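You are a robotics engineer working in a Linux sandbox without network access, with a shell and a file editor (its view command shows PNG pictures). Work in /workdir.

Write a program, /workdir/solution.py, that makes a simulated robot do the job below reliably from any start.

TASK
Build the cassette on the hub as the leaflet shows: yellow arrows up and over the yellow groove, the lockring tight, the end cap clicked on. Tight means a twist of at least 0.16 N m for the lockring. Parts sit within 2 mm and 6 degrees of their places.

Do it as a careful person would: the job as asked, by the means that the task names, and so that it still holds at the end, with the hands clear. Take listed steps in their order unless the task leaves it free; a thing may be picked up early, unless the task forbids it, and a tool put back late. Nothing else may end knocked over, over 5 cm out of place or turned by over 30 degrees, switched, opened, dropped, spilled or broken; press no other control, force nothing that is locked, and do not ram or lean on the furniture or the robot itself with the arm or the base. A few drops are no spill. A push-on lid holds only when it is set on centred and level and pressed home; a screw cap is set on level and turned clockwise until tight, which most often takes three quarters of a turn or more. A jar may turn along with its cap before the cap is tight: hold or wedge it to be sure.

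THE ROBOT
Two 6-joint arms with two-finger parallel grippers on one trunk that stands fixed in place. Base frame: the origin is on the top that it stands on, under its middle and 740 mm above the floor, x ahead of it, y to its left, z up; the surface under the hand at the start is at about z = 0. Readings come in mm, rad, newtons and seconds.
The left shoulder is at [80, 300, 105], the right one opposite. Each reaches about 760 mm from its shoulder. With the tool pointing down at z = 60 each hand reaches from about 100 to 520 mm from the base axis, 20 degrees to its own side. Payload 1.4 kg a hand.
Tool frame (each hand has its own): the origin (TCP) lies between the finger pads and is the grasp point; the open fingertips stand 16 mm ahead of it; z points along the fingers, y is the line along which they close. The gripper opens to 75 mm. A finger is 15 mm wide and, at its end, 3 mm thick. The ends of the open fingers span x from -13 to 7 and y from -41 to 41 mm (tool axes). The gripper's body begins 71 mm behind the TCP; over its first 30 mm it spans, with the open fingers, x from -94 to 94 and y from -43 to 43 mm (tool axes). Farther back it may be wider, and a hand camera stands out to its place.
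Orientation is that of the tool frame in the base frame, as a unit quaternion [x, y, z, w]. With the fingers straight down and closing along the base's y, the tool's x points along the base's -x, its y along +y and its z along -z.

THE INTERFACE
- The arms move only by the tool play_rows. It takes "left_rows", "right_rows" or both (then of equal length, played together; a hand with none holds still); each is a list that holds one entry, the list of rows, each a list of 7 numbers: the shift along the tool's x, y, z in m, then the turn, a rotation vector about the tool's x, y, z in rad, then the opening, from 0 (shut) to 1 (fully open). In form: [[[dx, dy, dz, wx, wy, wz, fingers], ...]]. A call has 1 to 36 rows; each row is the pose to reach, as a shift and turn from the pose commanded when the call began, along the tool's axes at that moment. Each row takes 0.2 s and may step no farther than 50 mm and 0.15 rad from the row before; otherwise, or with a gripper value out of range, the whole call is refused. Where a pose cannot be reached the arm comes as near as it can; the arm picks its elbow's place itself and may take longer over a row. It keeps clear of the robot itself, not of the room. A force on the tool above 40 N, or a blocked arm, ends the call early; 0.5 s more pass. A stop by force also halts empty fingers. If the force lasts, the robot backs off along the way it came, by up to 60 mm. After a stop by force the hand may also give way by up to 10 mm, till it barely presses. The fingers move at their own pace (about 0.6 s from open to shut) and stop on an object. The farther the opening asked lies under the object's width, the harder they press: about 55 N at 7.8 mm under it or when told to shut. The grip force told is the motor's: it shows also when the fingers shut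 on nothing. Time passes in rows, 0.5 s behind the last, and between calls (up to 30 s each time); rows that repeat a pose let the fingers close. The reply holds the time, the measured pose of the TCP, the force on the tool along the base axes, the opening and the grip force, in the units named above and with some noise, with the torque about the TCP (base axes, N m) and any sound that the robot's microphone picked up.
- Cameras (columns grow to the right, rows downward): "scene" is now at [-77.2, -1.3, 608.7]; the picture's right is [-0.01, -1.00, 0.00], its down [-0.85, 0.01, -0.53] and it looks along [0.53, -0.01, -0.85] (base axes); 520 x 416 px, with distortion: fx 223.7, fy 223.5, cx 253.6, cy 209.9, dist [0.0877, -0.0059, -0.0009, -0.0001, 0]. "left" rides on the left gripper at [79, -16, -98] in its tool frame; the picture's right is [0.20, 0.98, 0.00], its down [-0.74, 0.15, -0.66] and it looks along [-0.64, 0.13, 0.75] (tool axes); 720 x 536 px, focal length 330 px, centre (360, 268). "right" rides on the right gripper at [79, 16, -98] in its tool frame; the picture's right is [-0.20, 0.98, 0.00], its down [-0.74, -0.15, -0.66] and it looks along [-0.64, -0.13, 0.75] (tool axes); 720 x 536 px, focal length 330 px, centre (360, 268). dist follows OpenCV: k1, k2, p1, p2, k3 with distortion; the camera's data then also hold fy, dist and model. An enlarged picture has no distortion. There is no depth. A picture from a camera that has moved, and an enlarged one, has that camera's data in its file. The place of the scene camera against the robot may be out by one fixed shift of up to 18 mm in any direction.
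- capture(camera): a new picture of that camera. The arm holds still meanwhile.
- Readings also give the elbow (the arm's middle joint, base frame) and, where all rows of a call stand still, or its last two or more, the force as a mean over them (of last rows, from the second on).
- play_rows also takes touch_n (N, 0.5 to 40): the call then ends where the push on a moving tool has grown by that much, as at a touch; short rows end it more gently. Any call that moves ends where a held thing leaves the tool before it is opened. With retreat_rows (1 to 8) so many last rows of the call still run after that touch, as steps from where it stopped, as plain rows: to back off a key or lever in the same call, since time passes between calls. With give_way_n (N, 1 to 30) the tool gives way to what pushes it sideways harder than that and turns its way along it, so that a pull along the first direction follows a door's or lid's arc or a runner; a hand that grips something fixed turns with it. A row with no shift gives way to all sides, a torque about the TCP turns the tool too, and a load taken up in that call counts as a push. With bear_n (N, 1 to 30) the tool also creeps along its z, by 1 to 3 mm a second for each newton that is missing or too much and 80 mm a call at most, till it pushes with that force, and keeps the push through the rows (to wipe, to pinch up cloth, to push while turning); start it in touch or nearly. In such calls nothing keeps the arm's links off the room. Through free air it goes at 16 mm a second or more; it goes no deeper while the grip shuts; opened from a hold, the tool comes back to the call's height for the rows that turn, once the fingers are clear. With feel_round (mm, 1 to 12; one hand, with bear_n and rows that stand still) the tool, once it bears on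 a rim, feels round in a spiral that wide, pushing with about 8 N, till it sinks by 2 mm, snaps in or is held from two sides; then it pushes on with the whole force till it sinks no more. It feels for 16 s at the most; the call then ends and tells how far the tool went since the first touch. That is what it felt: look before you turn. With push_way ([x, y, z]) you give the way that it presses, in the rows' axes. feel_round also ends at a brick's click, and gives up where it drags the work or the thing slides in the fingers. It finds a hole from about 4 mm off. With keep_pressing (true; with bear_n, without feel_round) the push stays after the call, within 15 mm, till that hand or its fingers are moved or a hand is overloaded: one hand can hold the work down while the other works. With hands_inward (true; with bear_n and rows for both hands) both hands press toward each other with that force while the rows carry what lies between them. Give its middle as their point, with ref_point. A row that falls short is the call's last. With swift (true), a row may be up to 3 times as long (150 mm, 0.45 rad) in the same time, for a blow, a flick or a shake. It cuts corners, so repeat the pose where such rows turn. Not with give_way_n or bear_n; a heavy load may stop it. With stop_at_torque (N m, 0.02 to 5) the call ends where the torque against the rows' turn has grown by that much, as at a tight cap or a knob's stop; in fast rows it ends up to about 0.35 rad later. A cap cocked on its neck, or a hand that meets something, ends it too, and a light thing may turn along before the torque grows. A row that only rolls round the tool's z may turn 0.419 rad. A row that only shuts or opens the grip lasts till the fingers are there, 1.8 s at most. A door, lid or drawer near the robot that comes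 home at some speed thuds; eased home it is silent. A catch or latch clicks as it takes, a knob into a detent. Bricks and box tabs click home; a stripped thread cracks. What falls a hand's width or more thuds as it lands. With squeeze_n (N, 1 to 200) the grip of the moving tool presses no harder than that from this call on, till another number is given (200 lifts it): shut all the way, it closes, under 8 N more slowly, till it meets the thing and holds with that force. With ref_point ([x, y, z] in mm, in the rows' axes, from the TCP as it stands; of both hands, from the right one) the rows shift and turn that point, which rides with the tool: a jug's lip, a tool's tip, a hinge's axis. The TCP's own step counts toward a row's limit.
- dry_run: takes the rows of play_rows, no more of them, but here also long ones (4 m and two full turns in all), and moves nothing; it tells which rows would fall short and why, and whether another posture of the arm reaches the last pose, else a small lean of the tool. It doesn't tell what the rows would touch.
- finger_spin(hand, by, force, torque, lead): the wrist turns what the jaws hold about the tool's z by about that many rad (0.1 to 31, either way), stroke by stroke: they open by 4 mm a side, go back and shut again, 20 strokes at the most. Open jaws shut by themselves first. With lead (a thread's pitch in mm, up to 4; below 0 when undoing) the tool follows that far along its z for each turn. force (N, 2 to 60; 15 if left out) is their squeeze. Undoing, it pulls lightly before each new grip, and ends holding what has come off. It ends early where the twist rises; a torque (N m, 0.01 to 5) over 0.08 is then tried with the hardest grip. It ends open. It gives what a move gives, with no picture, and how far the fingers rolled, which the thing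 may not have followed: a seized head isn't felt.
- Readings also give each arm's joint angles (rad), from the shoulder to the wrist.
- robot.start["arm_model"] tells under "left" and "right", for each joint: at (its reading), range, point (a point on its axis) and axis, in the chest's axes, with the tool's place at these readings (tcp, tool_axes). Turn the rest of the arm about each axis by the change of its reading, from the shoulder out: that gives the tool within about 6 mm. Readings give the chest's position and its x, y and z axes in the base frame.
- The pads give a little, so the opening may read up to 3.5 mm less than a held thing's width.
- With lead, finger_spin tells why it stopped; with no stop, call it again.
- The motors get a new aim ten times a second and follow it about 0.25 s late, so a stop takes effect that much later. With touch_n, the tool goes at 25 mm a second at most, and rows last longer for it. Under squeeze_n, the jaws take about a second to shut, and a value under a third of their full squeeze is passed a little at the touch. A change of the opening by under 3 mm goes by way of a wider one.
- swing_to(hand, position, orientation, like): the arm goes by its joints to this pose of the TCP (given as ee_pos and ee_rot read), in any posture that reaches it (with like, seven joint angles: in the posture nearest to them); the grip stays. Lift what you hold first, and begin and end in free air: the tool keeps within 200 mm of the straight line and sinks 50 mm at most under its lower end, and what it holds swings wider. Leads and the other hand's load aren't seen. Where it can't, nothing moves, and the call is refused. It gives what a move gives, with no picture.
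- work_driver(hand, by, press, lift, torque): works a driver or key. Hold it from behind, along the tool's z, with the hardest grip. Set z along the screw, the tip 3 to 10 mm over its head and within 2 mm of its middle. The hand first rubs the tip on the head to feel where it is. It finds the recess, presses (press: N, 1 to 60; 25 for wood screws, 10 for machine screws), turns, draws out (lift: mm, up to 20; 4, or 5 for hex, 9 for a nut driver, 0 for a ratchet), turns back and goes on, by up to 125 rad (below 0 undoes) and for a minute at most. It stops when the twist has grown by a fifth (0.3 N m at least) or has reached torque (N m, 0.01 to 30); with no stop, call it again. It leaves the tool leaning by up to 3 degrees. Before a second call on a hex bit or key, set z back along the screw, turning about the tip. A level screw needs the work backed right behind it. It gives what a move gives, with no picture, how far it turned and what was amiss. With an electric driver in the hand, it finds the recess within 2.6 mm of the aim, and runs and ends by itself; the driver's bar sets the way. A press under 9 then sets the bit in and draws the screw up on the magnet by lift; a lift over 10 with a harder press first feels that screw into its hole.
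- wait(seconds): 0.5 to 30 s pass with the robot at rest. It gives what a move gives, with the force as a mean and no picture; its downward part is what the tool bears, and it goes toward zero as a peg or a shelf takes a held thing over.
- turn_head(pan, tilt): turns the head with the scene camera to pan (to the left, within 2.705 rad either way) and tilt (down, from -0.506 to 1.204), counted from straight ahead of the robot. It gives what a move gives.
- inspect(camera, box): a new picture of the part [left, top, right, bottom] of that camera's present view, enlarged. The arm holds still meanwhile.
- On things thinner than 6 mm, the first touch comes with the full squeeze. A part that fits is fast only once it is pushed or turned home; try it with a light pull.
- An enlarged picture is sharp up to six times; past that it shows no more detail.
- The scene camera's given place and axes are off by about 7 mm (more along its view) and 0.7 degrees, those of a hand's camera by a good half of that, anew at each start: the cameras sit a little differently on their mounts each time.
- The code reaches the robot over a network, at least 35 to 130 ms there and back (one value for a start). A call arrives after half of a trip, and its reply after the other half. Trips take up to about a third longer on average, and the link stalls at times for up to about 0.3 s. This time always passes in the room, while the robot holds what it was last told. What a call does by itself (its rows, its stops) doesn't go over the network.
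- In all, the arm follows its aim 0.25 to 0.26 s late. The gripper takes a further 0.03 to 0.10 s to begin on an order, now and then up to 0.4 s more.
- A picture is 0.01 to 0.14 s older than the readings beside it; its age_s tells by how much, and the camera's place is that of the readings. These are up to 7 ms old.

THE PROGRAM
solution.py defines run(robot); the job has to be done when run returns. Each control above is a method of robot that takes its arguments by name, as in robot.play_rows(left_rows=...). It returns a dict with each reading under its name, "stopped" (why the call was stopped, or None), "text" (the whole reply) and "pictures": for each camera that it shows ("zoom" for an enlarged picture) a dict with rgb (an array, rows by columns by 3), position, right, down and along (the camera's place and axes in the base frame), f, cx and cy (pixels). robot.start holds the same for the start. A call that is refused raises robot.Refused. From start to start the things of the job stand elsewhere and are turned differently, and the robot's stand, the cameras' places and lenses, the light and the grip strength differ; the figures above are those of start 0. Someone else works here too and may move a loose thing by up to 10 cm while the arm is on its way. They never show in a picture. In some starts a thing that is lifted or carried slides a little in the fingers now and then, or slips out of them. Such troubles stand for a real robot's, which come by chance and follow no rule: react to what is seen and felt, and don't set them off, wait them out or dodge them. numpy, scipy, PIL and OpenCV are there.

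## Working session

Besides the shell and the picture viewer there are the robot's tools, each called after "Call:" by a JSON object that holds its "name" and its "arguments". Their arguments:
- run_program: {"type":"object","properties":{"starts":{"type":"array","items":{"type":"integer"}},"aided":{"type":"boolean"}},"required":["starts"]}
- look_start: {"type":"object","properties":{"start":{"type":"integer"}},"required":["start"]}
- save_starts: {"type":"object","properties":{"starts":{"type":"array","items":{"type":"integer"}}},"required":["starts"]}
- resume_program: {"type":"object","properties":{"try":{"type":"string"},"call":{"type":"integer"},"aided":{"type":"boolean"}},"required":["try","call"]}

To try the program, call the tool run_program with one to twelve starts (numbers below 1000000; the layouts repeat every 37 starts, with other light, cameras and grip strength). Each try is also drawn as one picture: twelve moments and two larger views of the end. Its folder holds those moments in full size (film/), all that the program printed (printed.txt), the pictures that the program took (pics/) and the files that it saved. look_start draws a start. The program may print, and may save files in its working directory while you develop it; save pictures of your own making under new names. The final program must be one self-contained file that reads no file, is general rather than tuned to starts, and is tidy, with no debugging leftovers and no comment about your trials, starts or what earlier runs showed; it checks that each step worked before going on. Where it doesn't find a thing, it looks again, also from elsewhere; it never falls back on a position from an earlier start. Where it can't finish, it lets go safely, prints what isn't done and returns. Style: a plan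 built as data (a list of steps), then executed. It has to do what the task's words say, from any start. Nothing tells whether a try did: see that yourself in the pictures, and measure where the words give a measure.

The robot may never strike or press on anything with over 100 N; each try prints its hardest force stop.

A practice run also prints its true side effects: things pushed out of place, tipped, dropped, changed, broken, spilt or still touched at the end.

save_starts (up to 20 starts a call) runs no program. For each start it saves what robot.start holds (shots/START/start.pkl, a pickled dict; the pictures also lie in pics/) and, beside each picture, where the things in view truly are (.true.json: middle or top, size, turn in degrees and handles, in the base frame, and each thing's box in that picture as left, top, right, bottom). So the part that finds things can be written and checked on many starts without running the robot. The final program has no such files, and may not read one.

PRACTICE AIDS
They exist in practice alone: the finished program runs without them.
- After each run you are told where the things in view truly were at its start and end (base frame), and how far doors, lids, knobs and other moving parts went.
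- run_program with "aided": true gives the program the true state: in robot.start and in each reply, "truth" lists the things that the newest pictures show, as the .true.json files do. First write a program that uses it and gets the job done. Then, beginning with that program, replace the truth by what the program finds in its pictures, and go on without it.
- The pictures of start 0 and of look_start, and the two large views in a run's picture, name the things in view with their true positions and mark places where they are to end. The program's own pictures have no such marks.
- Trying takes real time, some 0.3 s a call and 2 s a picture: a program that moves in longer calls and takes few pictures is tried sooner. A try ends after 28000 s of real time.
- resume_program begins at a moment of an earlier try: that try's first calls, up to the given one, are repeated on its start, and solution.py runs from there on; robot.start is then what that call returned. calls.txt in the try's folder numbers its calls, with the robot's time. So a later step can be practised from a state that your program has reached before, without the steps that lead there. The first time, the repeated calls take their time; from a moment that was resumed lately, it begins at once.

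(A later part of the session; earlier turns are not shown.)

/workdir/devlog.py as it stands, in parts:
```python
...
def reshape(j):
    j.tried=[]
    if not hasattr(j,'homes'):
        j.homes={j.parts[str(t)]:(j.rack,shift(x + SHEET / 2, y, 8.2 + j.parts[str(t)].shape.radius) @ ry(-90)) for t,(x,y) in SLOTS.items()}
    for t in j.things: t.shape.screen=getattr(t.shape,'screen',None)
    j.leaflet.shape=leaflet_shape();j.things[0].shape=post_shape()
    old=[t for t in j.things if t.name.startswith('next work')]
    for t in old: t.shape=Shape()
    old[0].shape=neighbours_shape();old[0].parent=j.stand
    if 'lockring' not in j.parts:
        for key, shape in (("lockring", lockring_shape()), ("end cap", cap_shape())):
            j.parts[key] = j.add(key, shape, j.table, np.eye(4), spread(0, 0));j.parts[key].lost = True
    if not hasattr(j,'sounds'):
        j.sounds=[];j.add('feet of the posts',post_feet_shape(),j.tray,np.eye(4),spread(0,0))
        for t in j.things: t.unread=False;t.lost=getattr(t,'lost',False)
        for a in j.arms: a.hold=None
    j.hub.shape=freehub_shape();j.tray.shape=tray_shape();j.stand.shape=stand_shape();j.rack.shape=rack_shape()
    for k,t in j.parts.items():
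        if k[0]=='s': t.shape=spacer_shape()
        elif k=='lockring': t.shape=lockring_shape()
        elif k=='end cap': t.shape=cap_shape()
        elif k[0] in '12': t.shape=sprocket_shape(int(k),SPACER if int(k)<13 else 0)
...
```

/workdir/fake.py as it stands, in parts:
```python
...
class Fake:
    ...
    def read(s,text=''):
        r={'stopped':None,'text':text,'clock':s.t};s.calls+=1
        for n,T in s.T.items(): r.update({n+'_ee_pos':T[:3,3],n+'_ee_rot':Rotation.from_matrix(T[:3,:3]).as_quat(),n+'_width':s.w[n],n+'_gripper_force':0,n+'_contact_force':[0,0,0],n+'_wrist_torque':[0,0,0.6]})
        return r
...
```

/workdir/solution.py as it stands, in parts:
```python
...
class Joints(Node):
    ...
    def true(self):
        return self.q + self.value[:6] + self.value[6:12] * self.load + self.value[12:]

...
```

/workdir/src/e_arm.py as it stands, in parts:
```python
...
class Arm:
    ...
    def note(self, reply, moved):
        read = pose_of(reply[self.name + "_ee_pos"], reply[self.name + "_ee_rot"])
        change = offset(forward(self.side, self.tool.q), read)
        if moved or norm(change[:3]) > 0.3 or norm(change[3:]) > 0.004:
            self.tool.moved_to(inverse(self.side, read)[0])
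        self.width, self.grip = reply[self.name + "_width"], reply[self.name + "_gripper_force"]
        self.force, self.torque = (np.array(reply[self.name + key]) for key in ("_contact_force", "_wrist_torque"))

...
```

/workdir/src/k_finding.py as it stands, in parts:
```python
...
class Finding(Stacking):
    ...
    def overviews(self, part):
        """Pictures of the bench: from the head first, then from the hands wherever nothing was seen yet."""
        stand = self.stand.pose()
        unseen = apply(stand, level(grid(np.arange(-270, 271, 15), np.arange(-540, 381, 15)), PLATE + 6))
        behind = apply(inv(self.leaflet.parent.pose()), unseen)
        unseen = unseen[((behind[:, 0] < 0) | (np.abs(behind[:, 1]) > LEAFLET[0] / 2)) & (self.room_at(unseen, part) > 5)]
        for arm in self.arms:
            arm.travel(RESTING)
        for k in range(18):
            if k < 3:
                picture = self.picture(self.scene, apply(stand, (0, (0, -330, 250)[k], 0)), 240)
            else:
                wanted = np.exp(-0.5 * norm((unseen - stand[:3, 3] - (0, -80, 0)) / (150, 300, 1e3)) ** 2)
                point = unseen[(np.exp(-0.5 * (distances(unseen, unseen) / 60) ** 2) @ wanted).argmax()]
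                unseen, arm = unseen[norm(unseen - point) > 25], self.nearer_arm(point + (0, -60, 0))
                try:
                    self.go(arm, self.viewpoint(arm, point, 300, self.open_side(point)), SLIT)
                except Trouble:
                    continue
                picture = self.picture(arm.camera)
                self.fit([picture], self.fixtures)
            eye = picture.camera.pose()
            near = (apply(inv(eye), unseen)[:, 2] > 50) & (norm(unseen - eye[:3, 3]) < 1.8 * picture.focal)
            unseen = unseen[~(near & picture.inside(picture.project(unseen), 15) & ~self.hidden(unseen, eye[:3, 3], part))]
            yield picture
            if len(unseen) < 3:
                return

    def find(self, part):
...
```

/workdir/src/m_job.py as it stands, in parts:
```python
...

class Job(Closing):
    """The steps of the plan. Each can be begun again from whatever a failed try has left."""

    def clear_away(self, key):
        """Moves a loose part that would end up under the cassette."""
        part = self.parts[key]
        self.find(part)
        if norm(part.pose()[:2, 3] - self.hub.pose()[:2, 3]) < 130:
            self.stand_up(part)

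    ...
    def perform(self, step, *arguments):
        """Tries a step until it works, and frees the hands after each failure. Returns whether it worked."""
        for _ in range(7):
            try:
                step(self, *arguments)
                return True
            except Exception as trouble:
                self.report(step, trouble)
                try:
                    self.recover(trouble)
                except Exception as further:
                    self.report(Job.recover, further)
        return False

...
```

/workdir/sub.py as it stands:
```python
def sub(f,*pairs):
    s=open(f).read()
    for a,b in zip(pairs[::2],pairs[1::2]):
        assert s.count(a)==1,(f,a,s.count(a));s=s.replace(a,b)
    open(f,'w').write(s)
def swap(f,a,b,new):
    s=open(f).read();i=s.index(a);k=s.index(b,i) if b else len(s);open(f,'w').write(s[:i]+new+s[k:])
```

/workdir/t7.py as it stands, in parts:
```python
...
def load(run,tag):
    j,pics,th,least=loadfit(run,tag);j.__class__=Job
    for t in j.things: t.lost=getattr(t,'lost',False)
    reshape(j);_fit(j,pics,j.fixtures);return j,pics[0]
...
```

```bash
cd /workdir && cat > /tmp/e.py <<'E'
exec(open('sub.py').read())
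sub('src/k_finding.py',
'''        for k in range(18):
            if k < 3:
''',
'''        for k in range(18):
            if len(unseen) < 3:
                return
            if k < 3:
''',
'''            yield picture
            if len(unseen) < 3:
                return
''',
'''            yield picture
''')
sub('src/e_arm.py',
'''        self.width, self.grip = reply[self.name + "_width"], reply[self.name + "_gripper_force"]
''',
'''        self.cell.clock = reply["clock"]
        self.width, self.grip = reply[self.name + "_width"], reply[self.name + "_gripper_force"]
''')
sub('src/m_job.py',
'''class Job(Closing):
''',
'''TRIES, PATIENCE = 7, 450  # for each step: tries at the most, and the seconds after which none is begun


class Job(Closing):
''',
'''        for _ in range(7):
            try:
                step(self, *arguments)
''',
'''        begun = self.clock
        for _ in range(TRIES):
            if self.clock > begun + PATIENCE:
                break
            try:
                step(self, *arguments)
''')
E
python /tmp/e.py && sed -i 's/^    j.tried=\[\]$/    j.tried=[];j.clock=0/' devlog.py && python - <<'E'
import pickle
s=pickle.load(open('/workdir/shots/3/start.pkl','rb'));print('clock' in s,s['clock'])
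import glob
c=pickle.load(open('/workdir/runs/032_start81/calls.pkl','rb'))
print({k:all('clock' in x[3] for x in c if x[1]==k) for k in {x[1] for x in c}})
E
(timeout 100 python f1.py 0 | tail -1 & timeout 100 python f1.py 3 | tail -1; wait); python build.py && python - <<'E'
import pickle,importlib.util
sp=importlib.util.spec_from_file_location('s','/workdir/solution.py');m=importlib.util.module_from_spec(sp);sp.loader.exec_module(m)
class R: start=pickle.load(open('/workdir/shots/3/start.pkl','rb'));Refused=Exception
print('clock',m.Job(R()).clock)
E
grep -n "open(\|pickle\|truth\|DROP\|import \|print(\|sleep" solution.py; grep -n "#" solution.py | grep -v -- "----"; wc -l solution.py; cp solution.py old/tidy_034.py; cp -r src old/src_034
```

```text
True 0.0
{'turn_head': True, 'swing_to': True, 'play_rows': True, 'inspect': False}
0 0 ('stand_clear',) sim 777 calls 325 pics 215 real 28
0 -350 ('stand_clear',) sim 902 calls 365 pics 252 real 32
clock 0.0
7:import cv2
8:import numpy as np
9:from scipy.spatial.transform import Rotation
2577:        print(f"{step.__name__}: {trouble}")
2600:            print("Not done:", "; ".join(" ".join([step.__name__, *arguments]) for step, *arguments in PLAN[done:]))
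2603:    print("The cassette is built.")
2359:SNUG_TWIST, FIRM_TWIST = 0.27, 0.45  # readings in N m, which include the friction of the wrist
2433:TRIES, PATIENCE = 7, 450  # for each step: tries at the most, and the seconds after which none is begun
2603 solution.py
```

Call:
{"name": "run_program", "arguments": {"starts": [2021,2022,2023,2024,2025,2026,2027,2028,2029,2030]}}

```text
start 2021: the program ran to its end; ended at 1244 s after 812 calls; force stops 0; side effects: none; picture: runs/034_start2021/film.png
truly, at the start (base frame, mm): twenty-five tooth sprocket middle [387.0, 243.0, 61.0], turned 90.0 degrees; cassette spacer middle [256.0, -210.0, 25.0], turned -90.0 degrees; twenty-three tooth sprocket middle [388.0, 128.0, 57.0], turned 90.0 degrees; cassette spacer middle [256.0, -350.0, 25.0], turned -90.0 degrees; twenty-one tooth sprocket middle [333.0, 128.0, 53.0], turned 90.0 degrees; cassette spacer middle [328.0, -140.0, 25.0], turned -90.0 degrees; nineteen tooth sprocket middle [278.0, 243.0, 49.0], turned 90.0 degrees; cassette spacer middle [328.0, -280.0, 25.0], turned -90.0 degrees; seventeen tooth sprocket middle [333.0, 243.0, 44.0], turned 90.0 degrees; cassette spacer middle [400.0, -140.0, 25.0], turned -90.0 degrees; fifteen tooth sprocket middle [278.0, 128.0, 40.0], turned 90.0 degrees; cassette spacer middle [400.0, -280.0, 25.0], turned -90.0 degrees; fourteen tooth sprocket middle [328.0, -210.0, 25.0], turned -122.0 degrees; cassette spacer middle [400.0, -350.0, 25.0], turned -90.0 degrees; thirteen tooth sprocket middle [256.0, -140.0, 25.0], turned -99.0 degrees; twelve tooth sprocket middle [328.0, -350.0, 26.0], turned -76.0 degrees
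truly, at the end (base frame, mm): twenty-five tooth sprocket middle [348.0, -30.0, 107.0], turned -90.0 degrees; twenty-three tooth sprocket middle [348.0, -30.0, 111.0], turned -90.0 degrees; twenty-one tooth sprocket middle [348.0, -30.0, 115.0], turned -90.0 degrees; nineteen tooth sprocket middle [348.0, -30.0, 119.0], turned -90.0 degrees; seventeen tooth sprocket middle [348.0, -30.0, 123.0], turned -90.0 degrees; fifteen tooth sprocket middle [348.0, -30.0, 127.0], turned -89.0 degrees; fourteen tooth sprocket middle [348.0, -30.0, 130.0], turned -89.0 degrees; cassette spacer middle [348.0, -30.0, 132.0], turned -69.0 degrees; thirteen tooth sprocket middle [348.0, -30.0, 134.0], turned -90.0 degrees; twelve tooth sprocket middle [348.0, -30.0, 137.0], turned -90.0 degrees; eleven tooth sprocket middle [348.0, -30.0, 141.0], turned -90.0 degrees; lockring middle [348.0, -30.0, 145.0], turned -99.0 degrees; axle end cap middle [348.0, -30.0, 153.0], turned 45.0 degrees; hex driver middle [418.0, 397.0, 76.0], turned -90.0 degrees; dust shield middle [276.0, 426.0, 21.0], turned -90.0 degrees; dust shield middle [276.0, 388.0, 21.0], turned -90.0 degrees
The cassette is built.

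start 2022: the program ran to its end; ended at 1207 s after 848 calls; force stops 0; side effects: none; picture: runs/034_start2022/film.png
truly, at the start (base frame, mm): twenty-five tooth sprocket middle [387.0, 243.0, 61.0], turned 90.0 degrees; cassette spacer middle [256.0, -210.0, 25.0], turned -90.0 degrees; twenty-three tooth sprocket middle [388.0, 128.0, 57.0], turned 90.0 degrees; cassette spacer middle [256.0, -350.0, 25.0], turned -90.0 degrees; twenty-one tooth sprocket middle [333.0, 128.0, 53.0], turned 90.0 degrees; cassette spacer middle [328.0, -140.0, 25.0], turned -90.0 degrees; nineteen tooth sprocket middle [278.0, 243.0, 49.0], turned 90.0 degrees; cassette spacer middle [328.0, -280.0, 25.0], turned -90.0 degrees; seventeen tooth sprocket middle [333.0, 243.0, 44.0], turned 90.0 degrees; cassette spacer middle [400.0, -140.0, 25.0], turned -90.0 degrees; fifteen tooth sprocket middle [278.0, 128.0, 40.0], turned 90.0 degrees; cassette spacer middle [400.0, -280.0, 25.0], turned -90.0 degrees; fourteen tooth sprocket middle [328.0, -210.0, 25.0], turned -122.0 degrees; cassette spacer middle [400.0, -350.0, 25.0], turned -90.0 degrees; thirteen tooth sprocket middle [256.0, -140.0, 25.0], turned -99.0 degrees; twelve tooth sprocket middle [328.0, -350.0, 26.0], turned -76.0 degrees
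truly, at the end (base frame, mm): twenty-five tooth sprocket middle [348.0, -30.0, 107.0], turned -90.0 degrees; twenty-three tooth sprocket middle [348.0, -30.0, 111.0], turned -91.0 degrees; twenty-one tooth sprocket middle [348.0, -30.0, 115.0], turned -90.0 degrees; nineteen tooth sprocket middle [348.0, -30.0, 119.0], turned -90.0 degrees; seventeen tooth sprocket middle [348.0, -30.0, 123.0], turned -90.0 degrees; fifteen tooth sprocket middle [348.0, -30.0, 127.0], turned -90.0 degrees; fourteen tooth sprocket middle [348.0, -30.0, 130.0], turned -90.0 degrees; cassette spacer middle [348.0, -30.0, 132.0], turned -70.0 degrees; thirteen tooth sprocket middle [348.0, -30.0, 134.0], turned -90.0 degrees; twelve tooth sprocket middle [348.0, -30.0, 137.0], turned -90.0 degrees; eleven tooth sprocket middle [348.0, -30.0, 141.0], turned -90.0 degrees; lockring middle [348.0, -30.0, 145.0], turned 153.0 degrees; axle end cap middle [348.0, -30.0, 153.0], turned 5.0 degrees; hex driver middle [418.0, 397.0, 76.0], turned -90.0 degrees; dust shield middle [276.0, 426.0, 21.0], turned -90.0 degrees; dust shield middle [276.0, 388.0, 21.0], turned -90.0 degrees
The cassette is built.

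start 2023: the program ran to its end; ended at 1120 s after 777 calls; force stops 0; side effects: none; picture: runs/034_start2023/film.png
truly, at the start (base frame, mm): twenty-five tooth sprocket middle [387.0, 243.0, 61.0], turned 90.0 degrees; cassette spacer middle [256.0, -210.0, 25.0], turned -90.0 degrees; twenty-three tooth sprocket middle [388.0, 128.0, 57.0], turned 90.0 degrees; cassette spacer middle [256.0, -350.0, 25.0], turned -90.0 degrees; twenty-one tooth sprocket middle [333.0, 128.0, 53.0], turned 90.0 degrees; cassette spacer middle [328.0, -140.0, 25.0], turned -90.0 degrees; nineteen tooth sprocket middle [278.0, 243.0, 49.0], turned 90.0 degrees; cassette spacer middle [328.0, -280.0, 25.0], turned -90.0 degrees; seventeen tooth sprocket middle [333.0, 243.0, 44.0], turned 90.0 degrees; cassette spacer middle [400.0, -140.0, 25.0], turned -90.0 degrees; fifteen tooth sprocket middle [278.0, 128.0, 40.0], turned 90.0 degrees; cassette spacer middle [400.0, -280.0, 25.0], turned -90.0 degrees; fourteen tooth sprocket middle [328.0, -210.0, 25.0], turned -122.0 degrees; cassette spacer middle [400.0, -350.0, 25.0], turned -90.0 degrees; thirteen tooth sprocket middle [256.0, -140.0, 25.0], turned -99.0 degrees; twelve tooth sprocket middle [328.0, -350.0, 26.0], turned -76.0 degrees
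truly, at the end (base frame, mm): twenty-five tooth sprocket middle [348.0, -30.0, 107.0], turned -90.0 degrees; twenty-three tooth sprocket middle [348.0, -30.0, 111.0], turned -90.0 degrees; twenty-one tooth sprocket middle [348.0, -30.0, 115.0], turned -90.0 degrees; nineteen tooth sprocket middle [348.0, -30.0, 119.0], turned -90.0 degrees; seventeen tooth sprocket middle [348.0, -30.0, 123.0], turned -90.0 degrees; fifteen tooth sprocket middle [348.0, -30.0, 127.0], turned -90.0 degrees; fourteen tooth sprocket middle [348.0, -30.0, 130.0], turned -89.0 degrees; cassette spacer middle [348.0, -30.0, 132.0], turned -70.0 degrees; thirteen tooth sprocket middle [348.0, -30.0, 134.0], turned -90.0 degrees; twelve tooth sprocket middle [348.0, -30.0, 137.0], turned -90.0 degrees; eleven tooth sprocket middle [348.0, -30.0, 141.0], turned -90.0 degrees; lockring middle [348.0, -30.0, 145.0], turned 34.0 degrees; axle end cap middle [348.0, -30.0, 153.0], turned 19.0 degrees; hex driver middle [418.0, 397.0, 76.0], turned -90.0 degrees; dust shield middle [276.0, 426.0, 21.0], turned -90.0 degrees; dust shield middle [276.0, 464.0, 21.0], turned -90.0 degrees
The cassette is built.

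start 2024: the program ran to its end; ended at 1165 s after 818 calls; force stops 0; side effects: none; picture: runs/034_start2024/film.png
truly, at the start (base frame, mm): twenty-five tooth sprocket middle [387.0, 243.0, 61.0], turned 90.0 degrees; cassette spacer middle [256.0, -210.0, 25.0], turned -90.0 degrees; twenty-three tooth sprocket middle [388.0, 128.0, 57.0], turned 90.0 degrees; cassette spacer middle [256.0, -350.0, 25.0], turned -90.0 degrees; twenty-one tooth sprocket middle [333.0, 128.0, 53.0], turned 90.0 degrees; cassette spacer middle [328.0, -140.0, 25.0], turned -90.0 degrees; nineteen tooth sprocket middle [278.0, 243.0, 49.0], turned 90.0 degrees; cassette spacer middle [328.0, -280.0, 25.0], turned -90.0 degrees; seventeen tooth sprocket middle [333.0, 243.0, 44.0], turned 90.0 degrees; cassette spacer middle [400.0, -140.0, 25.0], turned -90.0 degrees; fifteen tooth sprocket middle [278.0, 128.0, 40.0], turned 90.0 degrees; cassette spacer middle [400.0, -280.0, 25.0], turned -90.0 degrees; fourteen tooth sprocket middle [328.0, -210.0, 25.0], turned -122.0 degrees; cassette spacer middle [400.0, -350.0, 25.0], turned -90.0 degrees; thirteen tooth sprocket middle [256.0, -140.0, 25.0], turned -96.0 degrees; twelve tooth sprocket middle [328.0, -350.0, 26.0], turned -76.0 degrees
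truly, at the end (base frame, mm): twenty-five tooth sprocket middle [348.0, -30.0, 107.0], turned -90.0 degrees; twenty-three tooth sprocket middle [348.0, -30.0, 111.0], turned -91.0 degrees; twenty-one tooth sprocket middle [348.0, -30.0, 115.0], turned -91.0 degrees; nineteen tooth sprocket middle [348.0, -30.0, 119.0], turned -90.0 degrees; seventeen tooth sprocket middle [348.0, -30.0, 123.0], turned -90.0 degrees; fifteen tooth sprocket middle [348.0, -30.0, 127.0], turned -90.0 degrees; fourteen tooth sprocket middle [348.0, -30.0, 130.0], turned -90.0 degrees; cassette spacer middle [348.0, -30.0, 132.0], turned -62.0 degrees; thirteen tooth sprocket middle [348.0, -30.0, 134.0], turned -90.0 degrees; twelve tooth sprocket middle [348.0, -30.0, 137.0], turned -90.0 degrees; eleven tooth sprocket middle [348.0, -30.0, 141.0], turned -90.0 degrees; lockring middle [348.0, -30.0, 145.0], turned -58.0 degrees; axle end cap middle [348.0, -30.0, 153.0], turned 93.0 degrees; hex driver middle [418.0, 397.0, 76.0], turned -90.0 degrees; dust shield middle [276.0, 426.0, 21.0], turned -90.0 degrees; dust shield middle [276.0, 388.0, 21.0], turned -90.0 degrees
The cassette is built.

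start 2025: the program ran to its end; ended at 1340 s after 904 calls; force stops 0; side effects: none; picture: runs/034_start2025/film.png
truly, at the start (base frame, mm): twenty-five tooth sprocket middle [387.0, -107.0, 61.0], turned 90.0 degrees; cassette spacer middle [256.0, -560.0, 25.0], turned -90.0 degrees; twenty-three tooth sprocket middle [388.0, -222.0, 57.0], turned 90.0 degrees; cassette spacer middle [256.0, -700.0, 25.0], turned -90.0 degrees; twenty-one tooth sprocket middle [333.0, -222.0, 53.0], turned 90.0 degrees; cassette spacer middle [328.0, -490.0, 25.0], turned -90.0 degrees; nineteen tooth sprocket middle [278.0, -107.0, 49.0], turned 90.0 degrees; cassette spacer middle [328.0, -630.0, 25.0], turned -90.0 degrees; seventeen tooth sprocket middle [333.0, -107.0, 44.0], turned 90.0 degrees; cassette spacer middle [400.0, -490.0, 25.0], turned -90.0 degrees; fifteen tooth sprocket middle [278.0, -222.0, 40.0], turned 90.0 degrees; cassette spacer middle [400.0, -630.0, 25.0], turned -90.0 degrees; fourteen tooth sprocket middle [328.0, -560.0, 25.0], turned -122.0 degrees; cassette spacer middle [400.0, -700.0, 25.0], turned -90.0 degrees; thirteen tooth sprocket middle [256.0, -490.0, 25.0], turned -99.0 degrees; twelve tooth sprocket middle [328.0, -700.0, 26.0], turned -76.0 degrees
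truly, at the end (base frame, mm): twenty-five tooth sprocket middle [348.0, -380.0, 107.0], turned -90.0 degrees; twenty-three tooth sprocket middle [348.0, -380.0, 111.0], turned -90.0 degrees; twenty-one tooth sprocket middle [348.0, -380.0, 115.0], turned -90.0 degrees; nineteen tooth sprocket middle [348.0, -380.0, 119.0], turned -90.0 degrees; seventeen tooth sprocket middle [348.0, -380.0, 123.0], turned -90.0 degrees; fifteen tooth sprocket middle [348.0, -380.0, 126.0], turned -90.0 degrees; fourteen tooth sprocket middle [348.0, -380.0, 130.0], turned -90.0 degrees; cassette spacer middle [348.0, -380.0, 132.0], turned -90.0 degrees; thirteen tooth sprocket middle [348.0, -380.0, 134.0], turned -90.0 degrees; twelve tooth sprocket middle [348.0, -380.0, 137.0], turned -90.0 degrees; eleven tooth sprocket middle [348.0, -380.0, 141.0], turned -90.0 degrees; lockring middle [348.0, -380.0, 145.0], turned -174.0 degrees; axle end cap middle [348.0, -380.0, 153.0], turned 36.0 degrees; outer cage plate middle [301.0, 463.0, 27.0], turned -90.0 degrees; inner cage plate middle [393.0, 465.0, 22.0], turned -90.0 degrees; dust shield middle [276.0, 152.0, 21.0], turned -90.0 degrees
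The cassette is built.

start 2026: the program ran to its end; ended at 1277 s after 860 calls; force stops 0; side effects: none; picture: runs/034_start2026/film.png
truly, at the start (base frame, mm): twenty-five tooth sprocket middle [387.0, -7.0, 61.0], turned 90.0 degrees; cassette spacer middle [256.0, -460.0, 25.0], turned -90.0 degrees; twenty-three tooth sprocket middle [388.0, -122.0, 57.0], turned 90.0 degrees; cassette spacer middle [256.0, -600.0, 25.0], turned -90.0 degrees; twenty-one tooth sprocket middle [333.0, -122.0, 53.0], turned 90.0 degrees; cassette spacer middle [328.0, -390.0, 25.0], turned -90.0 degrees; nineteen tooth sprocket middle [278.0, -7.0, 49.0], turned 90.0 degrees; cassette spacer middle [328.0, -530.0, 25.0], turned -90.0 degrees; seventeen tooth sprocket middle [333.0, -7.0, 44.0], turned 90.0 degrees; cassette spacer middle [400.0, -390.0, 25.0], turned -90.0 degrees; fifteen tooth sprocket middle [278.0, -122.0, 40.0], turned 90.0 degrees; cassette spacer middle [400.0, -530.0, 25.0], turned -90.0 degrees; fourteen tooth sprocket middle [328.0, -460.0, 25.0], turned -122.0 degrees; cassette spacer middle [400.0, -600.0, 25.0], turned -90.0 degrees; thirteen tooth sprocket middle [256.0, -390.0, 25.0], turned -99.0 degrees; twelve tooth sprocket middle [328.0, -600.0, 26.0], turned -76.0 degrees
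truly, at the end (base frame, mm): twenty-five tooth sprocket middle [348.0, -280.0, 107.0], turned -90.0 degrees; twenty-three tooth sprocket middle [348.0, -280.0, 111.0], turned -90.0 degrees; twenty-one tooth sprocket middle [348.0, -280.0, 115.0], turned -90.0 degrees; nineteen tooth sprocket middle [348.0, -280.0, 119.0], turned -90.0 degrees; seventeen tooth sprocket middle [348.0, -280.0, 123.0], turned -90.0 degrees; fifteen tooth sprocket middle [348.0, -280.0, 126.0], turned -90.0 degrees; fourteen tooth sprocket middle [348.0, -280.0, 130.0], turned -90.0 degrees; cassette spacer middle [348.0, -280.0, 132.0], turned -111.0 degrees; thirteen tooth sprocket middle [348.0, -280.0, 134.0], turned -90.0 degrees; twelve tooth sprocket middle [348.0, -280.0, 137.0], turned -90.0 degrees; eleven tooth sprocket middle [348.0, -280.0, 141.0], turned -90.0 degrees; lockring middle [348.0, -280.0, 145.0], turned 156.0 degrees; axle end cap middle [348.0, -280.0, 153.0], turned -126.0 degrees; dust shield middle [276.0, 252.0, 21.0], turned -90.0 degrees; pulley bush middle [310.0, 235.0, 23.0], turned -90.0 degrees; dust shield middle [276.0, 214.0, 21.0], turned -90.0 degrees
The cassette is built.

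start 2027: the program ran to its end; ended at 1278 s after 845 calls; force stops 0; side effects: none; picture: runs/034_start2027/film.png
truly, at the start (base frame, mm): twenty-five tooth sprocket middle [387.0, 243.0, 61.0], turned 90.0 degrees; cassette spacer middle [256.0, -210.0, 25.0], turned -90.0 degrees; twenty-three tooth sprocket middle [388.0, 128.0, 57.0], turned 90.0 degrees; cassette spacer middle [256.0, -350.0, 25.0], turned -90.0 degrees; twenty-one tooth sprocket middle [333.0, 128.0, 53.0], turned 90.0 degrees; cassette spacer middle [328.0, -140.0, 25.0], turned -90.0 degrees; nineteen tooth sprocket middle [278.0, 243.0, 49.0], turned 90.0 degrees; cassette spacer middle [328.0, -280.0, 25.0], turned -90.0 degrees; seventeen tooth sprocket middle [333.0, 243.0, 44.0], turned 90.0 degrees; cassette spacer middle [400.0, -140.0, 25.0], turned -90.0 degrees; fifteen tooth sprocket middle [278.0, 128.0, 40.0], turned 90.0 degrees; cassette spacer middle [400.0, -280.0, 25.0], turned -90.0 degrees; fourteen tooth sprocket middle [328.0, -210.0, 25.0], turned -122.0 degrees; cassette spacer middle [400.0, -350.0, 25.0], turned -90.0 degrees; thirteen tooth sprocket middle [256.0, -140.0, 25.0], turned -99.0 degrees; twelve tooth sprocket middle [328.0, -350.0, 26.0], turned -76.0 degrees
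truly, at the end (base frame, mm): twenty-five tooth sprocket middle [348.0, -30.0, 107.0], turned -90.0 degrees; twenty-three tooth sprocket middle [348.0, -30.0, 111.0], turned -90.0 degrees; twenty-one tooth sprocket middle [348.0, -30.0, 115.0], turned -90.0 degrees; nineteen tooth sprocket middle [348.0, -30.0, 119.0], turned -90.0 degrees; seventeen tooth sprocket middle [348.0, -30.0, 123.0], turned -90.0 degrees; fifteen tooth sprocket middle [348.0, -30.0, 127.0], turned -90.0 degrees; fourteen tooth sprocket middle [348.0, -30.0, 130.0], turned -90.0 degrees; cassette spacer middle [348.0, -30.0, 132.0], turned -69.0 degrees; thirteen tooth sprocket middle [348.0, -30.0, 134.0], turned -90.0 degrees; twelve tooth sprocket middle [348.0, -30.0, 137.0], turned -90.0 degrees; eleven tooth sprocket middle [348.0, -30.0, 141.0], turned -90.0 degrees; lockring middle [348.0, -30.0, 145.0], turned -57.0 degrees; axle end cap middle [348.0, -30.0, 153.0], turned -166.0 degrees; hex driver middle [418.0, 397.0, 76.0], turned -90.0 degrees; dust shield middle [276.0, 426.0, 21.0], turned -90.0 degrees; dust shield middle [276.0, 388.0, 21.0], turned -90.0 degrees
The cassette is built.

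start 2028: the program ran to its end; ended at 1177 s after 805 calls; force stops 0; side effects: none; picture: runs/034_start2028/film.png
truly, at the start (base frame, mm): twenty-five tooth sprocket middle [387.0, 243.0, 61.0], turned 90.0 degrees; cassette spacer middle [256.0, -210.0, 25.0], turned -90.0 degrees; twenty-three tooth sprocket middle [388.0, 128.0, 57.0], turned 90.0 degrees; cassette spacer middle [256.0, -350.0, 25.0], turned -90.0 degrees; twenty-one tooth sprocket middle [333.0, 128.0, 53.0], turned 90.0 degrees; cassette spacer middle [328.0, -140.0, 25.0], turned -90.0 degrees; nineteen tooth sprocket middle [278.0, 243.0, 49.0], turned 90.0 degrees; cassette spacer middle [328.0, -280.0, 25.0], turned -90.0 degrees; seventeen tooth sprocket middle [333.0, 243.0, 44.0], turned 90.0 degrees; cassette spacer middle [400.0, -140.0, 25.0], turned -90.0 degrees; fifteen tooth sprocket middle [278.0, 128.0, 40.0], turned 90.0 degrees; cassette spacer middle [400.0, -280.0, 25.0], turned -90.0 degrees; fourteen tooth sprocket middle [328.0, -210.0, 25.0], turned -122.0 degrees; cassette spacer middle [400.0, -350.0, 25.0], turned -90.0 degrees; thirteen tooth sprocket middle [256.0, -140.0, 25.0], turned -99.0 degrees; twelve tooth sprocket middle [328.0, -350.0, 26.0], turned -76.0 degrees
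truly, at the end (base frame, mm): twenty-five tooth sprocket middle [348.0, -30.0, 107.0], turned -90.0 degrees; twenty-three tooth sprocket middle [348.0, -30.0, 111.0], turned -90.0 degrees; twenty-one tooth sprocket middle [348.0, -30.0, 115.0], turned -90.0 degrees; nineteen tooth sprocket middle [348.0, -30.0, 119.0], turned -90.0 degrees; seventeen tooth sprocket middle [348.0, -30.0, 123.0], turned -90.0 degrees; fifteen tooth sprocket middle [348.0, -30.0, 126.0], turned -90.0 degrees; fourteen tooth sprocket middle [348.0, -30.0, 130.0], turned -90.0 degrees; cassette spacer middle [348.0, -30.0, 132.0], turned -51.0 degrees; thirteen tooth sprocket middle [348.0, -30.0, 134.0], turned -90.0 degrees; twelve tooth sprocket middle [348.0, -30.0, 137.0], turned -90.0 degrees; eleven tooth sprocket middle [348.0, -30.0, 141.0], turned -90.0 degrees; lockring middle [348.0, -30.0, 145.0], turned -133.0 degrees; axle end cap middle [348.0, -30.0, 153.0], turned -23.0 degrees; hex driver middle [418.0, 397.0, 76.0], turned -90.0 degrees; dust shield middle [276.0, 426.0, 21.0], turned -90.0 degrees; dust shield middle [276.0, 388.0, 21.0], turned -90.0 degrees
The cassette is built.

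start 2029: the program ran to its end; ended at 1144 s after 754 calls; force stops 0; side effects: none; picture: runs/034_start2029/film.png
truly, at the start (base frame, mm): twenty-five tooth sprocket middle [387.0, 243.0, 61.0], turned 90.0 degrees; cassette spacer middle [256.0, -210.0, 25.0], turned -90.0 degrees; twenty-three tooth sprocket middle [388.0, 128.0, 57.0], turned 90.0 degrees; cassette spacer middle [256.0, -350.0, 25.0], turned -90.0 degrees; twenty-one tooth sprocket middle [333.0, 128.0, 53.0], turned 90.0 degrees; cassette spacer middle [328.0, -140.0, 25.0], turned -90.0 degrees; nineteen tooth sprocket middle [278.0, 243.0, 49.0], turned 90.0 degrees; cassette spacer middle [328.0, -280.0, 25.0], turned -90.0 degrees; seventeen tooth sprocket middle [333.0, 243.0, 44.0], turned 90.0 degrees; cassette spacer middle [400.0, -140.0, 25.0], turned -90.0 degrees; fifteen tooth sprocket middle [278.0, 128.0, 40.0], turned 90.0 degrees; cassette spacer middle [400.0, -280.0, 25.0], turned -90.0 degrees; fourteen tooth sprocket middle [328.0, -210.0, 25.0], turned -122.0 degrees; cassette spacer middle [400.0, -350.0, 25.0], turned -90.0 degrees; thirteen tooth sprocket middle [256.0, -140.0, 25.0], turned -99.0 degrees; twelve tooth sprocket middle [328.0, -350.0, 26.0], turned -76.0 degrees
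truly, at the end (base frame, mm): twenty-five tooth sprocket middle [348.0, -30.0, 107.0], turned -90.0 degrees; twenty-three tooth sprocket middle [348.0, -30.0, 111.0], turned -90.0 degrees; twenty-one tooth sprocket middle [348.0, -30.0, 115.0], turned -90.0 degrees; nineteen tooth sprocket middle [348.0, -30.0, 119.0], turned -90.0 degrees; seventeen tooth sprocket middle [348.0, -30.0, 123.0], turned -90.0 degrees; fifteen tooth sprocket middle [348.0, -30.0, 127.0], turned -90.0 degrees; fourteen tooth sprocket middle [348.0, -30.0, 130.0], turned -90.0 degrees; cassette spacer middle [348.0, -30.0, 132.0], turned -70.0 degrees; thirteen tooth sprocket middle [348.0, -30.0, 134.0], turned -90.0 degrees; twelve tooth sprocket middle [348.0, -30.0, 137.0], turned -90.0 degrees; eleven tooth sprocket middle [348.0, -30.0, 141.0], turned -90.0 degrees; lockring middle [348.0, -30.0, 145.0], turned 15.0 degrees; axle end cap middle [348.0, -30.0, 153.0], turned 128.0 degrees; hex driver middle [418.0, 397.0, 76.0], turned -90.0 degrees; dust shield middle [276.0, 426.0, 21.0], turned -90.0 degrees; dust shield middle [276.0, 388.0, 21.0], turned -90.0 degrees
The cassette is built.

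start 2030: the program ran to its end; ended at 1151 s after 791 calls; force stops 0; side effects: none; picture: runs/034_start2030/film.png
truly, at the start (base frame, mm): twenty-five tooth sprocket middle [387.0, 243.0, 61.0], turned 90.0 degrees; cassette spacer middle [256.0, -210.0, 25.0], turned -90.0 degrees; twenty-three tooth sprocket middle [388.0, 128.0, 57.0], turned 90.0 degrees; cassette spacer middle [256.0, -350.0, 25.0], turned -90.0 degrees; twenty-one tooth sprocket middle [333.0, 128.0, 53.0], turned 90.0 degrees; cassette spacer middle [328.0, -140.0, 25.0], turned -90.0 degrees; nineteen tooth sprocket middle [278.0, 243.0, 49.0], turned 90.0 degrees; cassette spacer middle [328.0, -280.0, 25.0], turned -90.0 degrees; seventeen tooth sprocket middle [333.0, 243.0, 44.0], turned 90.0 degrees; cassette spacer middle [400.0, -140.0, 25.0], turned -90.0 degrees; fifteen tooth sprocket middle [278.0, 128.0, 40.0], turned 90.0 degrees; cassette spacer middle [400.0, -280.0, 25.0], turned -90.0 degrees; fourteen tooth sprocket middle [328.0, -210.0, 25.0], turned -122.0 degrees; cassette spacer middle [400.0, -350.0, 25.0], turned -90.0 degrees; thirteen tooth sprocket middle [256.0, -140.0, 25.0], turned -99.0 degrees; twelve tooth sprocket middle [328.0, -350.0, 26.0], turned -76.0 degrees
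truly, at the end (base frame, mm): twenty-five tooth sprocket middle [348.0, -30.0, 107.0], turned -90.0 degrees; twenty-three tooth sprocket middle [348.0, -30.0, 111.0], turned -90.0 degrees; twenty-one tooth sprocket middle [348.0, -30.0, 115.0], turned -90.0 degrees; nineteen tooth sprocket middle [348.0, -30.0, 119.0], turned -90.0 degrees; seventeen tooth sprocket middle [348.0, -30.0, 123.0], turned -90.0 degrees; fifteen tooth sprocket middle [348.0, -30.0, 127.0], turned -90.0 degrees; fourteen tooth sprocket middle [348.0, -30.0, 130.0], turned -90.0 degrees; cassette spacer middle [348.0, -30.0, 132.0], turned -71.0 degrees; thirteen tooth sprocket middle [348.0, -30.0, 134.0], turned -90.0 degrees; twelve tooth sprocket middle [348.0, -30.0, 137.0], turned -90.0 degrees; eleven tooth sprocket middle [348.0, -30.0, 141.0], turned -90.0 degrees; lockring middle [348.0, -30.0, 145.0], turned 25.0 degrees; axle end cap middle [348.0, -30.0, 153.0], turned 73.0 degrees; hex driver middle [418.0, 397.0, 76.0], turned -90.0 degrees; dust shield middle [276.0, 426.0, 21.0], turned -90.0 degrees; dust shield middle [276.0, 388.0, 21.0], turned -90.0 degrees
The cassette is built.
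```

```bash
cd /workdir && cmp solution.py old/tidy_034.py && echo identical && python -c "import ast;ast.parse(open('solution.py').read());print('parses')" && wc -l solution.py && ls runs | tail -12 && ls runs/034_start2025 && for d in runs/034_*; do echo "== $d"; tail -n 3 $d/printed.txt; done
```

```text
identical
parses
2603 solution.py
033_start79
033_start82
034_start2021
034_start2022
034_start2023
034_start2024
034_start2025
034_start2026
034_start2027
034_start2028
034_start2029
034_start2030
calls.txt
film
film.png
pics
printed.txt
solution.py
== runs/034_start2021
The cassette is built.
== runs/034_start2022
The cassette is built.
== runs/034_start2023
The cassette is built.
== runs/034_start2024
The cassette is built.
== runs/034_start2025
The cassette is built.
== runs/034_start2026
The cassette is built.
== runs/034_start2027
The cassette is built.
== runs/034_start2028
The cassette is built.
== runs/034_start2029
The cassette is built.
== runs/034_start2030
The cassette is built.
```

View /workdir/runs/034_start2025/film.png

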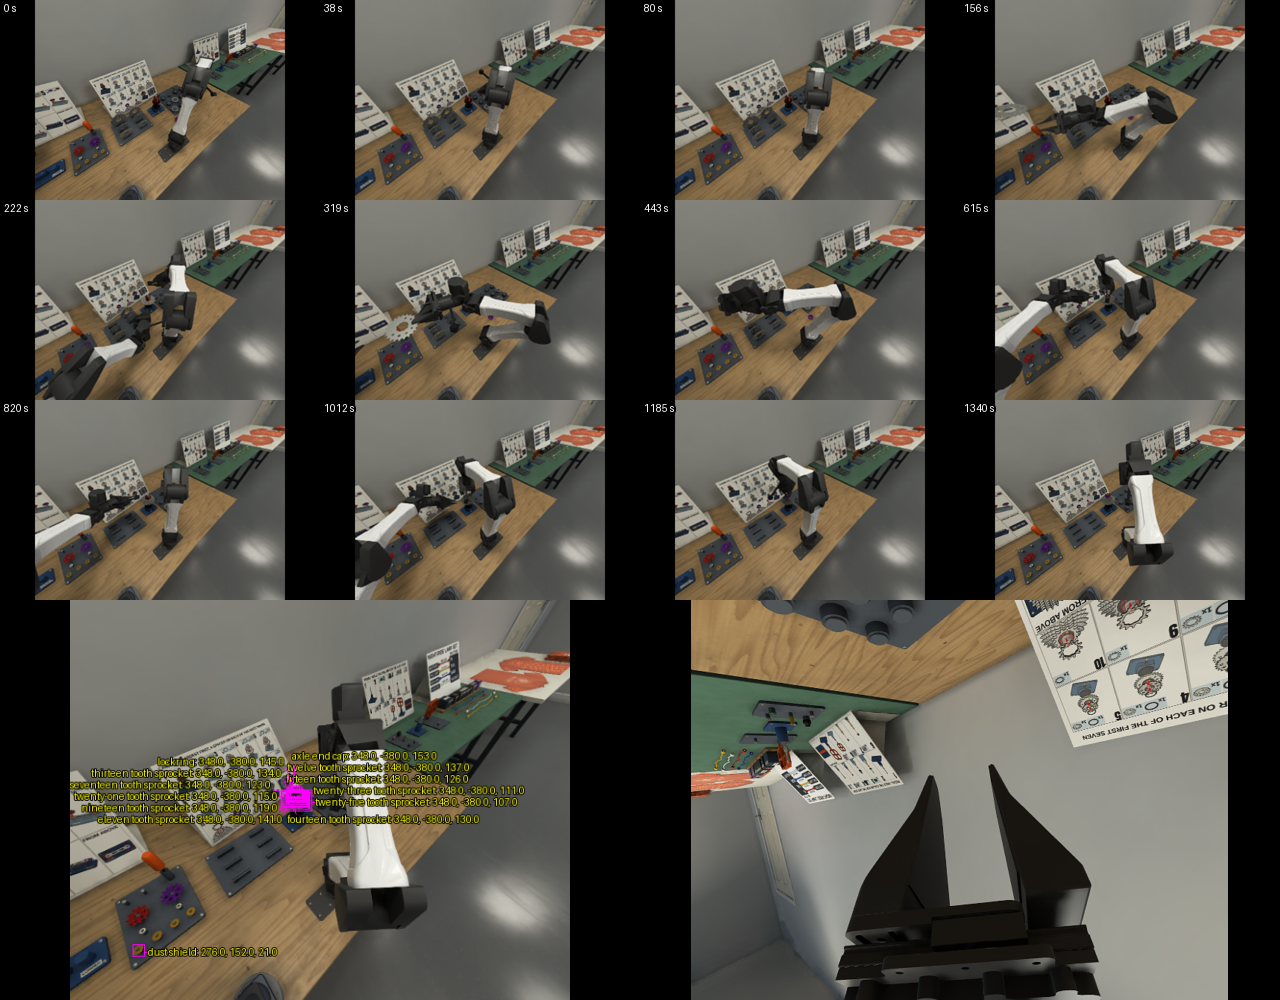

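```bash
cd /workdir && grep -n -i "shield" solution.py | head; grep -n -A32 "^PLAN" solution.py | head -60; ls; find . -iname "*leaf*" | head -20; python - <<'E'
import glob,json
fs=sorted(glob.glob('shots/*/pics/*scene*.true.json')+glob.glob('shots/*/*scene*.true.json'))
print(len(fs))
import collections
c=collections.Counter()
for f in fs:
    d=json.load(open(f))
    it=d if isinstance(d,list) else d.get('things',d)
    for t in it:
        c[t if isinstance(t,str) else t.get('name')]+=1
print(c.most_common(60))
E
```

```text
2581:PLAN = [
2582-    (Job.open_view,),
2583-    (Job.find_fixtures,),
2584-    (Job.calibrate,),
2585-    (Job.clear_away, "lockring"),
2586-    (Job.clear_away, "end cap"),
2587-    (Job.read_arrows, "14", "13", "12", "11"),
2588-    (Job.read_arrows, "25", "23", "21", "19", "17", "15"),
2589-    *((Job.mount, key) for key in LEAFLET_ORDER),
2590-    (Job.screw_on, "lockring"),
2591-    (Job.click_on, "end cap"),
2592-    (Job.stand_clear,),
2593-]
2594-
2595-
2596-def run(robot):
2597-    job = Job(robot)
2598-    for done, step in enumerate(PLAN):
2599-        if not job.perform(*step):
2600-            print("Not done:", "; ".join(" ".join([step.__name__, *arguments]) for step, *arguments in PLAN[done:]))
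2601-            job.perform(Job.stand_clear)
2602-            return
2603-    print("The cassette is built.")
G.pkl
aik.py
ba1.py
build.py
dev.py
devlog.py
drop.py
eng.py
f1.py
f2.py
f3.py
f4.py
f5.py
f6.py
f7.py
f8.py
fake.py
fm.npy
g1.py
g2.py
g3.py
lib0.py
load.py
mont.py
old
p1.py
pics
r1.py
r2.py
resume.txt
runs
shots
sm.py
solution.py
src
start0
sub.py
t.py
t10.py
t11.py
t12.py
t13.py
t14.py
t15.py
t16.py
t17.py
t18.py
t19.py
t2.py
t20.py
t21.py
t22.py
t23.py
t24.py
t3.py
t4.py
t5.py
t6.py
t7.py
t8.py
t9.py
top.py
x1.py
x10.py
x11.py
x2.py
x3.py
x4.py
x5.py
x6.py
x7.py
x8.py
x9.py
40
[('cassette spacer', 276), ('twenty-five tooth sprocket', 40), ('twenty-three tooth sprocket', 40), ('twenty-one tooth sprocket', 40), ('nineteen tooth sprocket', 40), ('seventeen tooth sprocket', 40), ('fifteen tooth sprocket', 40), ('fourteen tooth sprocket', 40), ('thirteen tooth sprocket', 40), ('twelve tooth sprocket', 40), ('eleven tooth sprocket', 4)]
```

```bash
cd /workdir; grep -n -A3 "^LEAFLET_ORDER" solution.py; grep -rl -i "dust shield" shots start0 2>/dev/null | head; ls pics | head -60; ls start0/pics
```

```text
2580:LEAFLET_ORDER = "25 s1 23 s2 21 s3 19 s4 17 s5 15 s6 14 s7 13 12 11".split()
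2581-PLAN = [
2582-    (Job.open_view,),
2583-    (Job.find_fixtures,),
m.png
m2.png
mean_left.png
mean_right.png
o0.png
o1.png
o10.png
o11.png
o12.png
o13.png
o14.png
o15.png
o16.png
o17.png
o18.png
o19.png
o2.png
o20.png
o21.png
o22.png
o23.png
o24.png
o25.png
o3.png
o4.png
o5.png
o6.png
o7.png
o8.png
o9.png
tips_left.png
tips_right.png
000_left.json
000_left.png
000_right.json
000_right.png
000_scene.json
000_scene.png
```

View /workdir/start0/pics/000_scene.png

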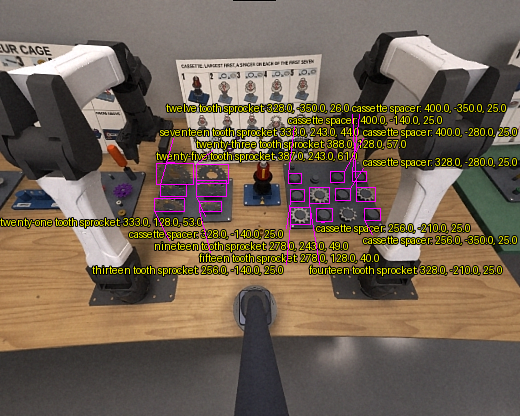

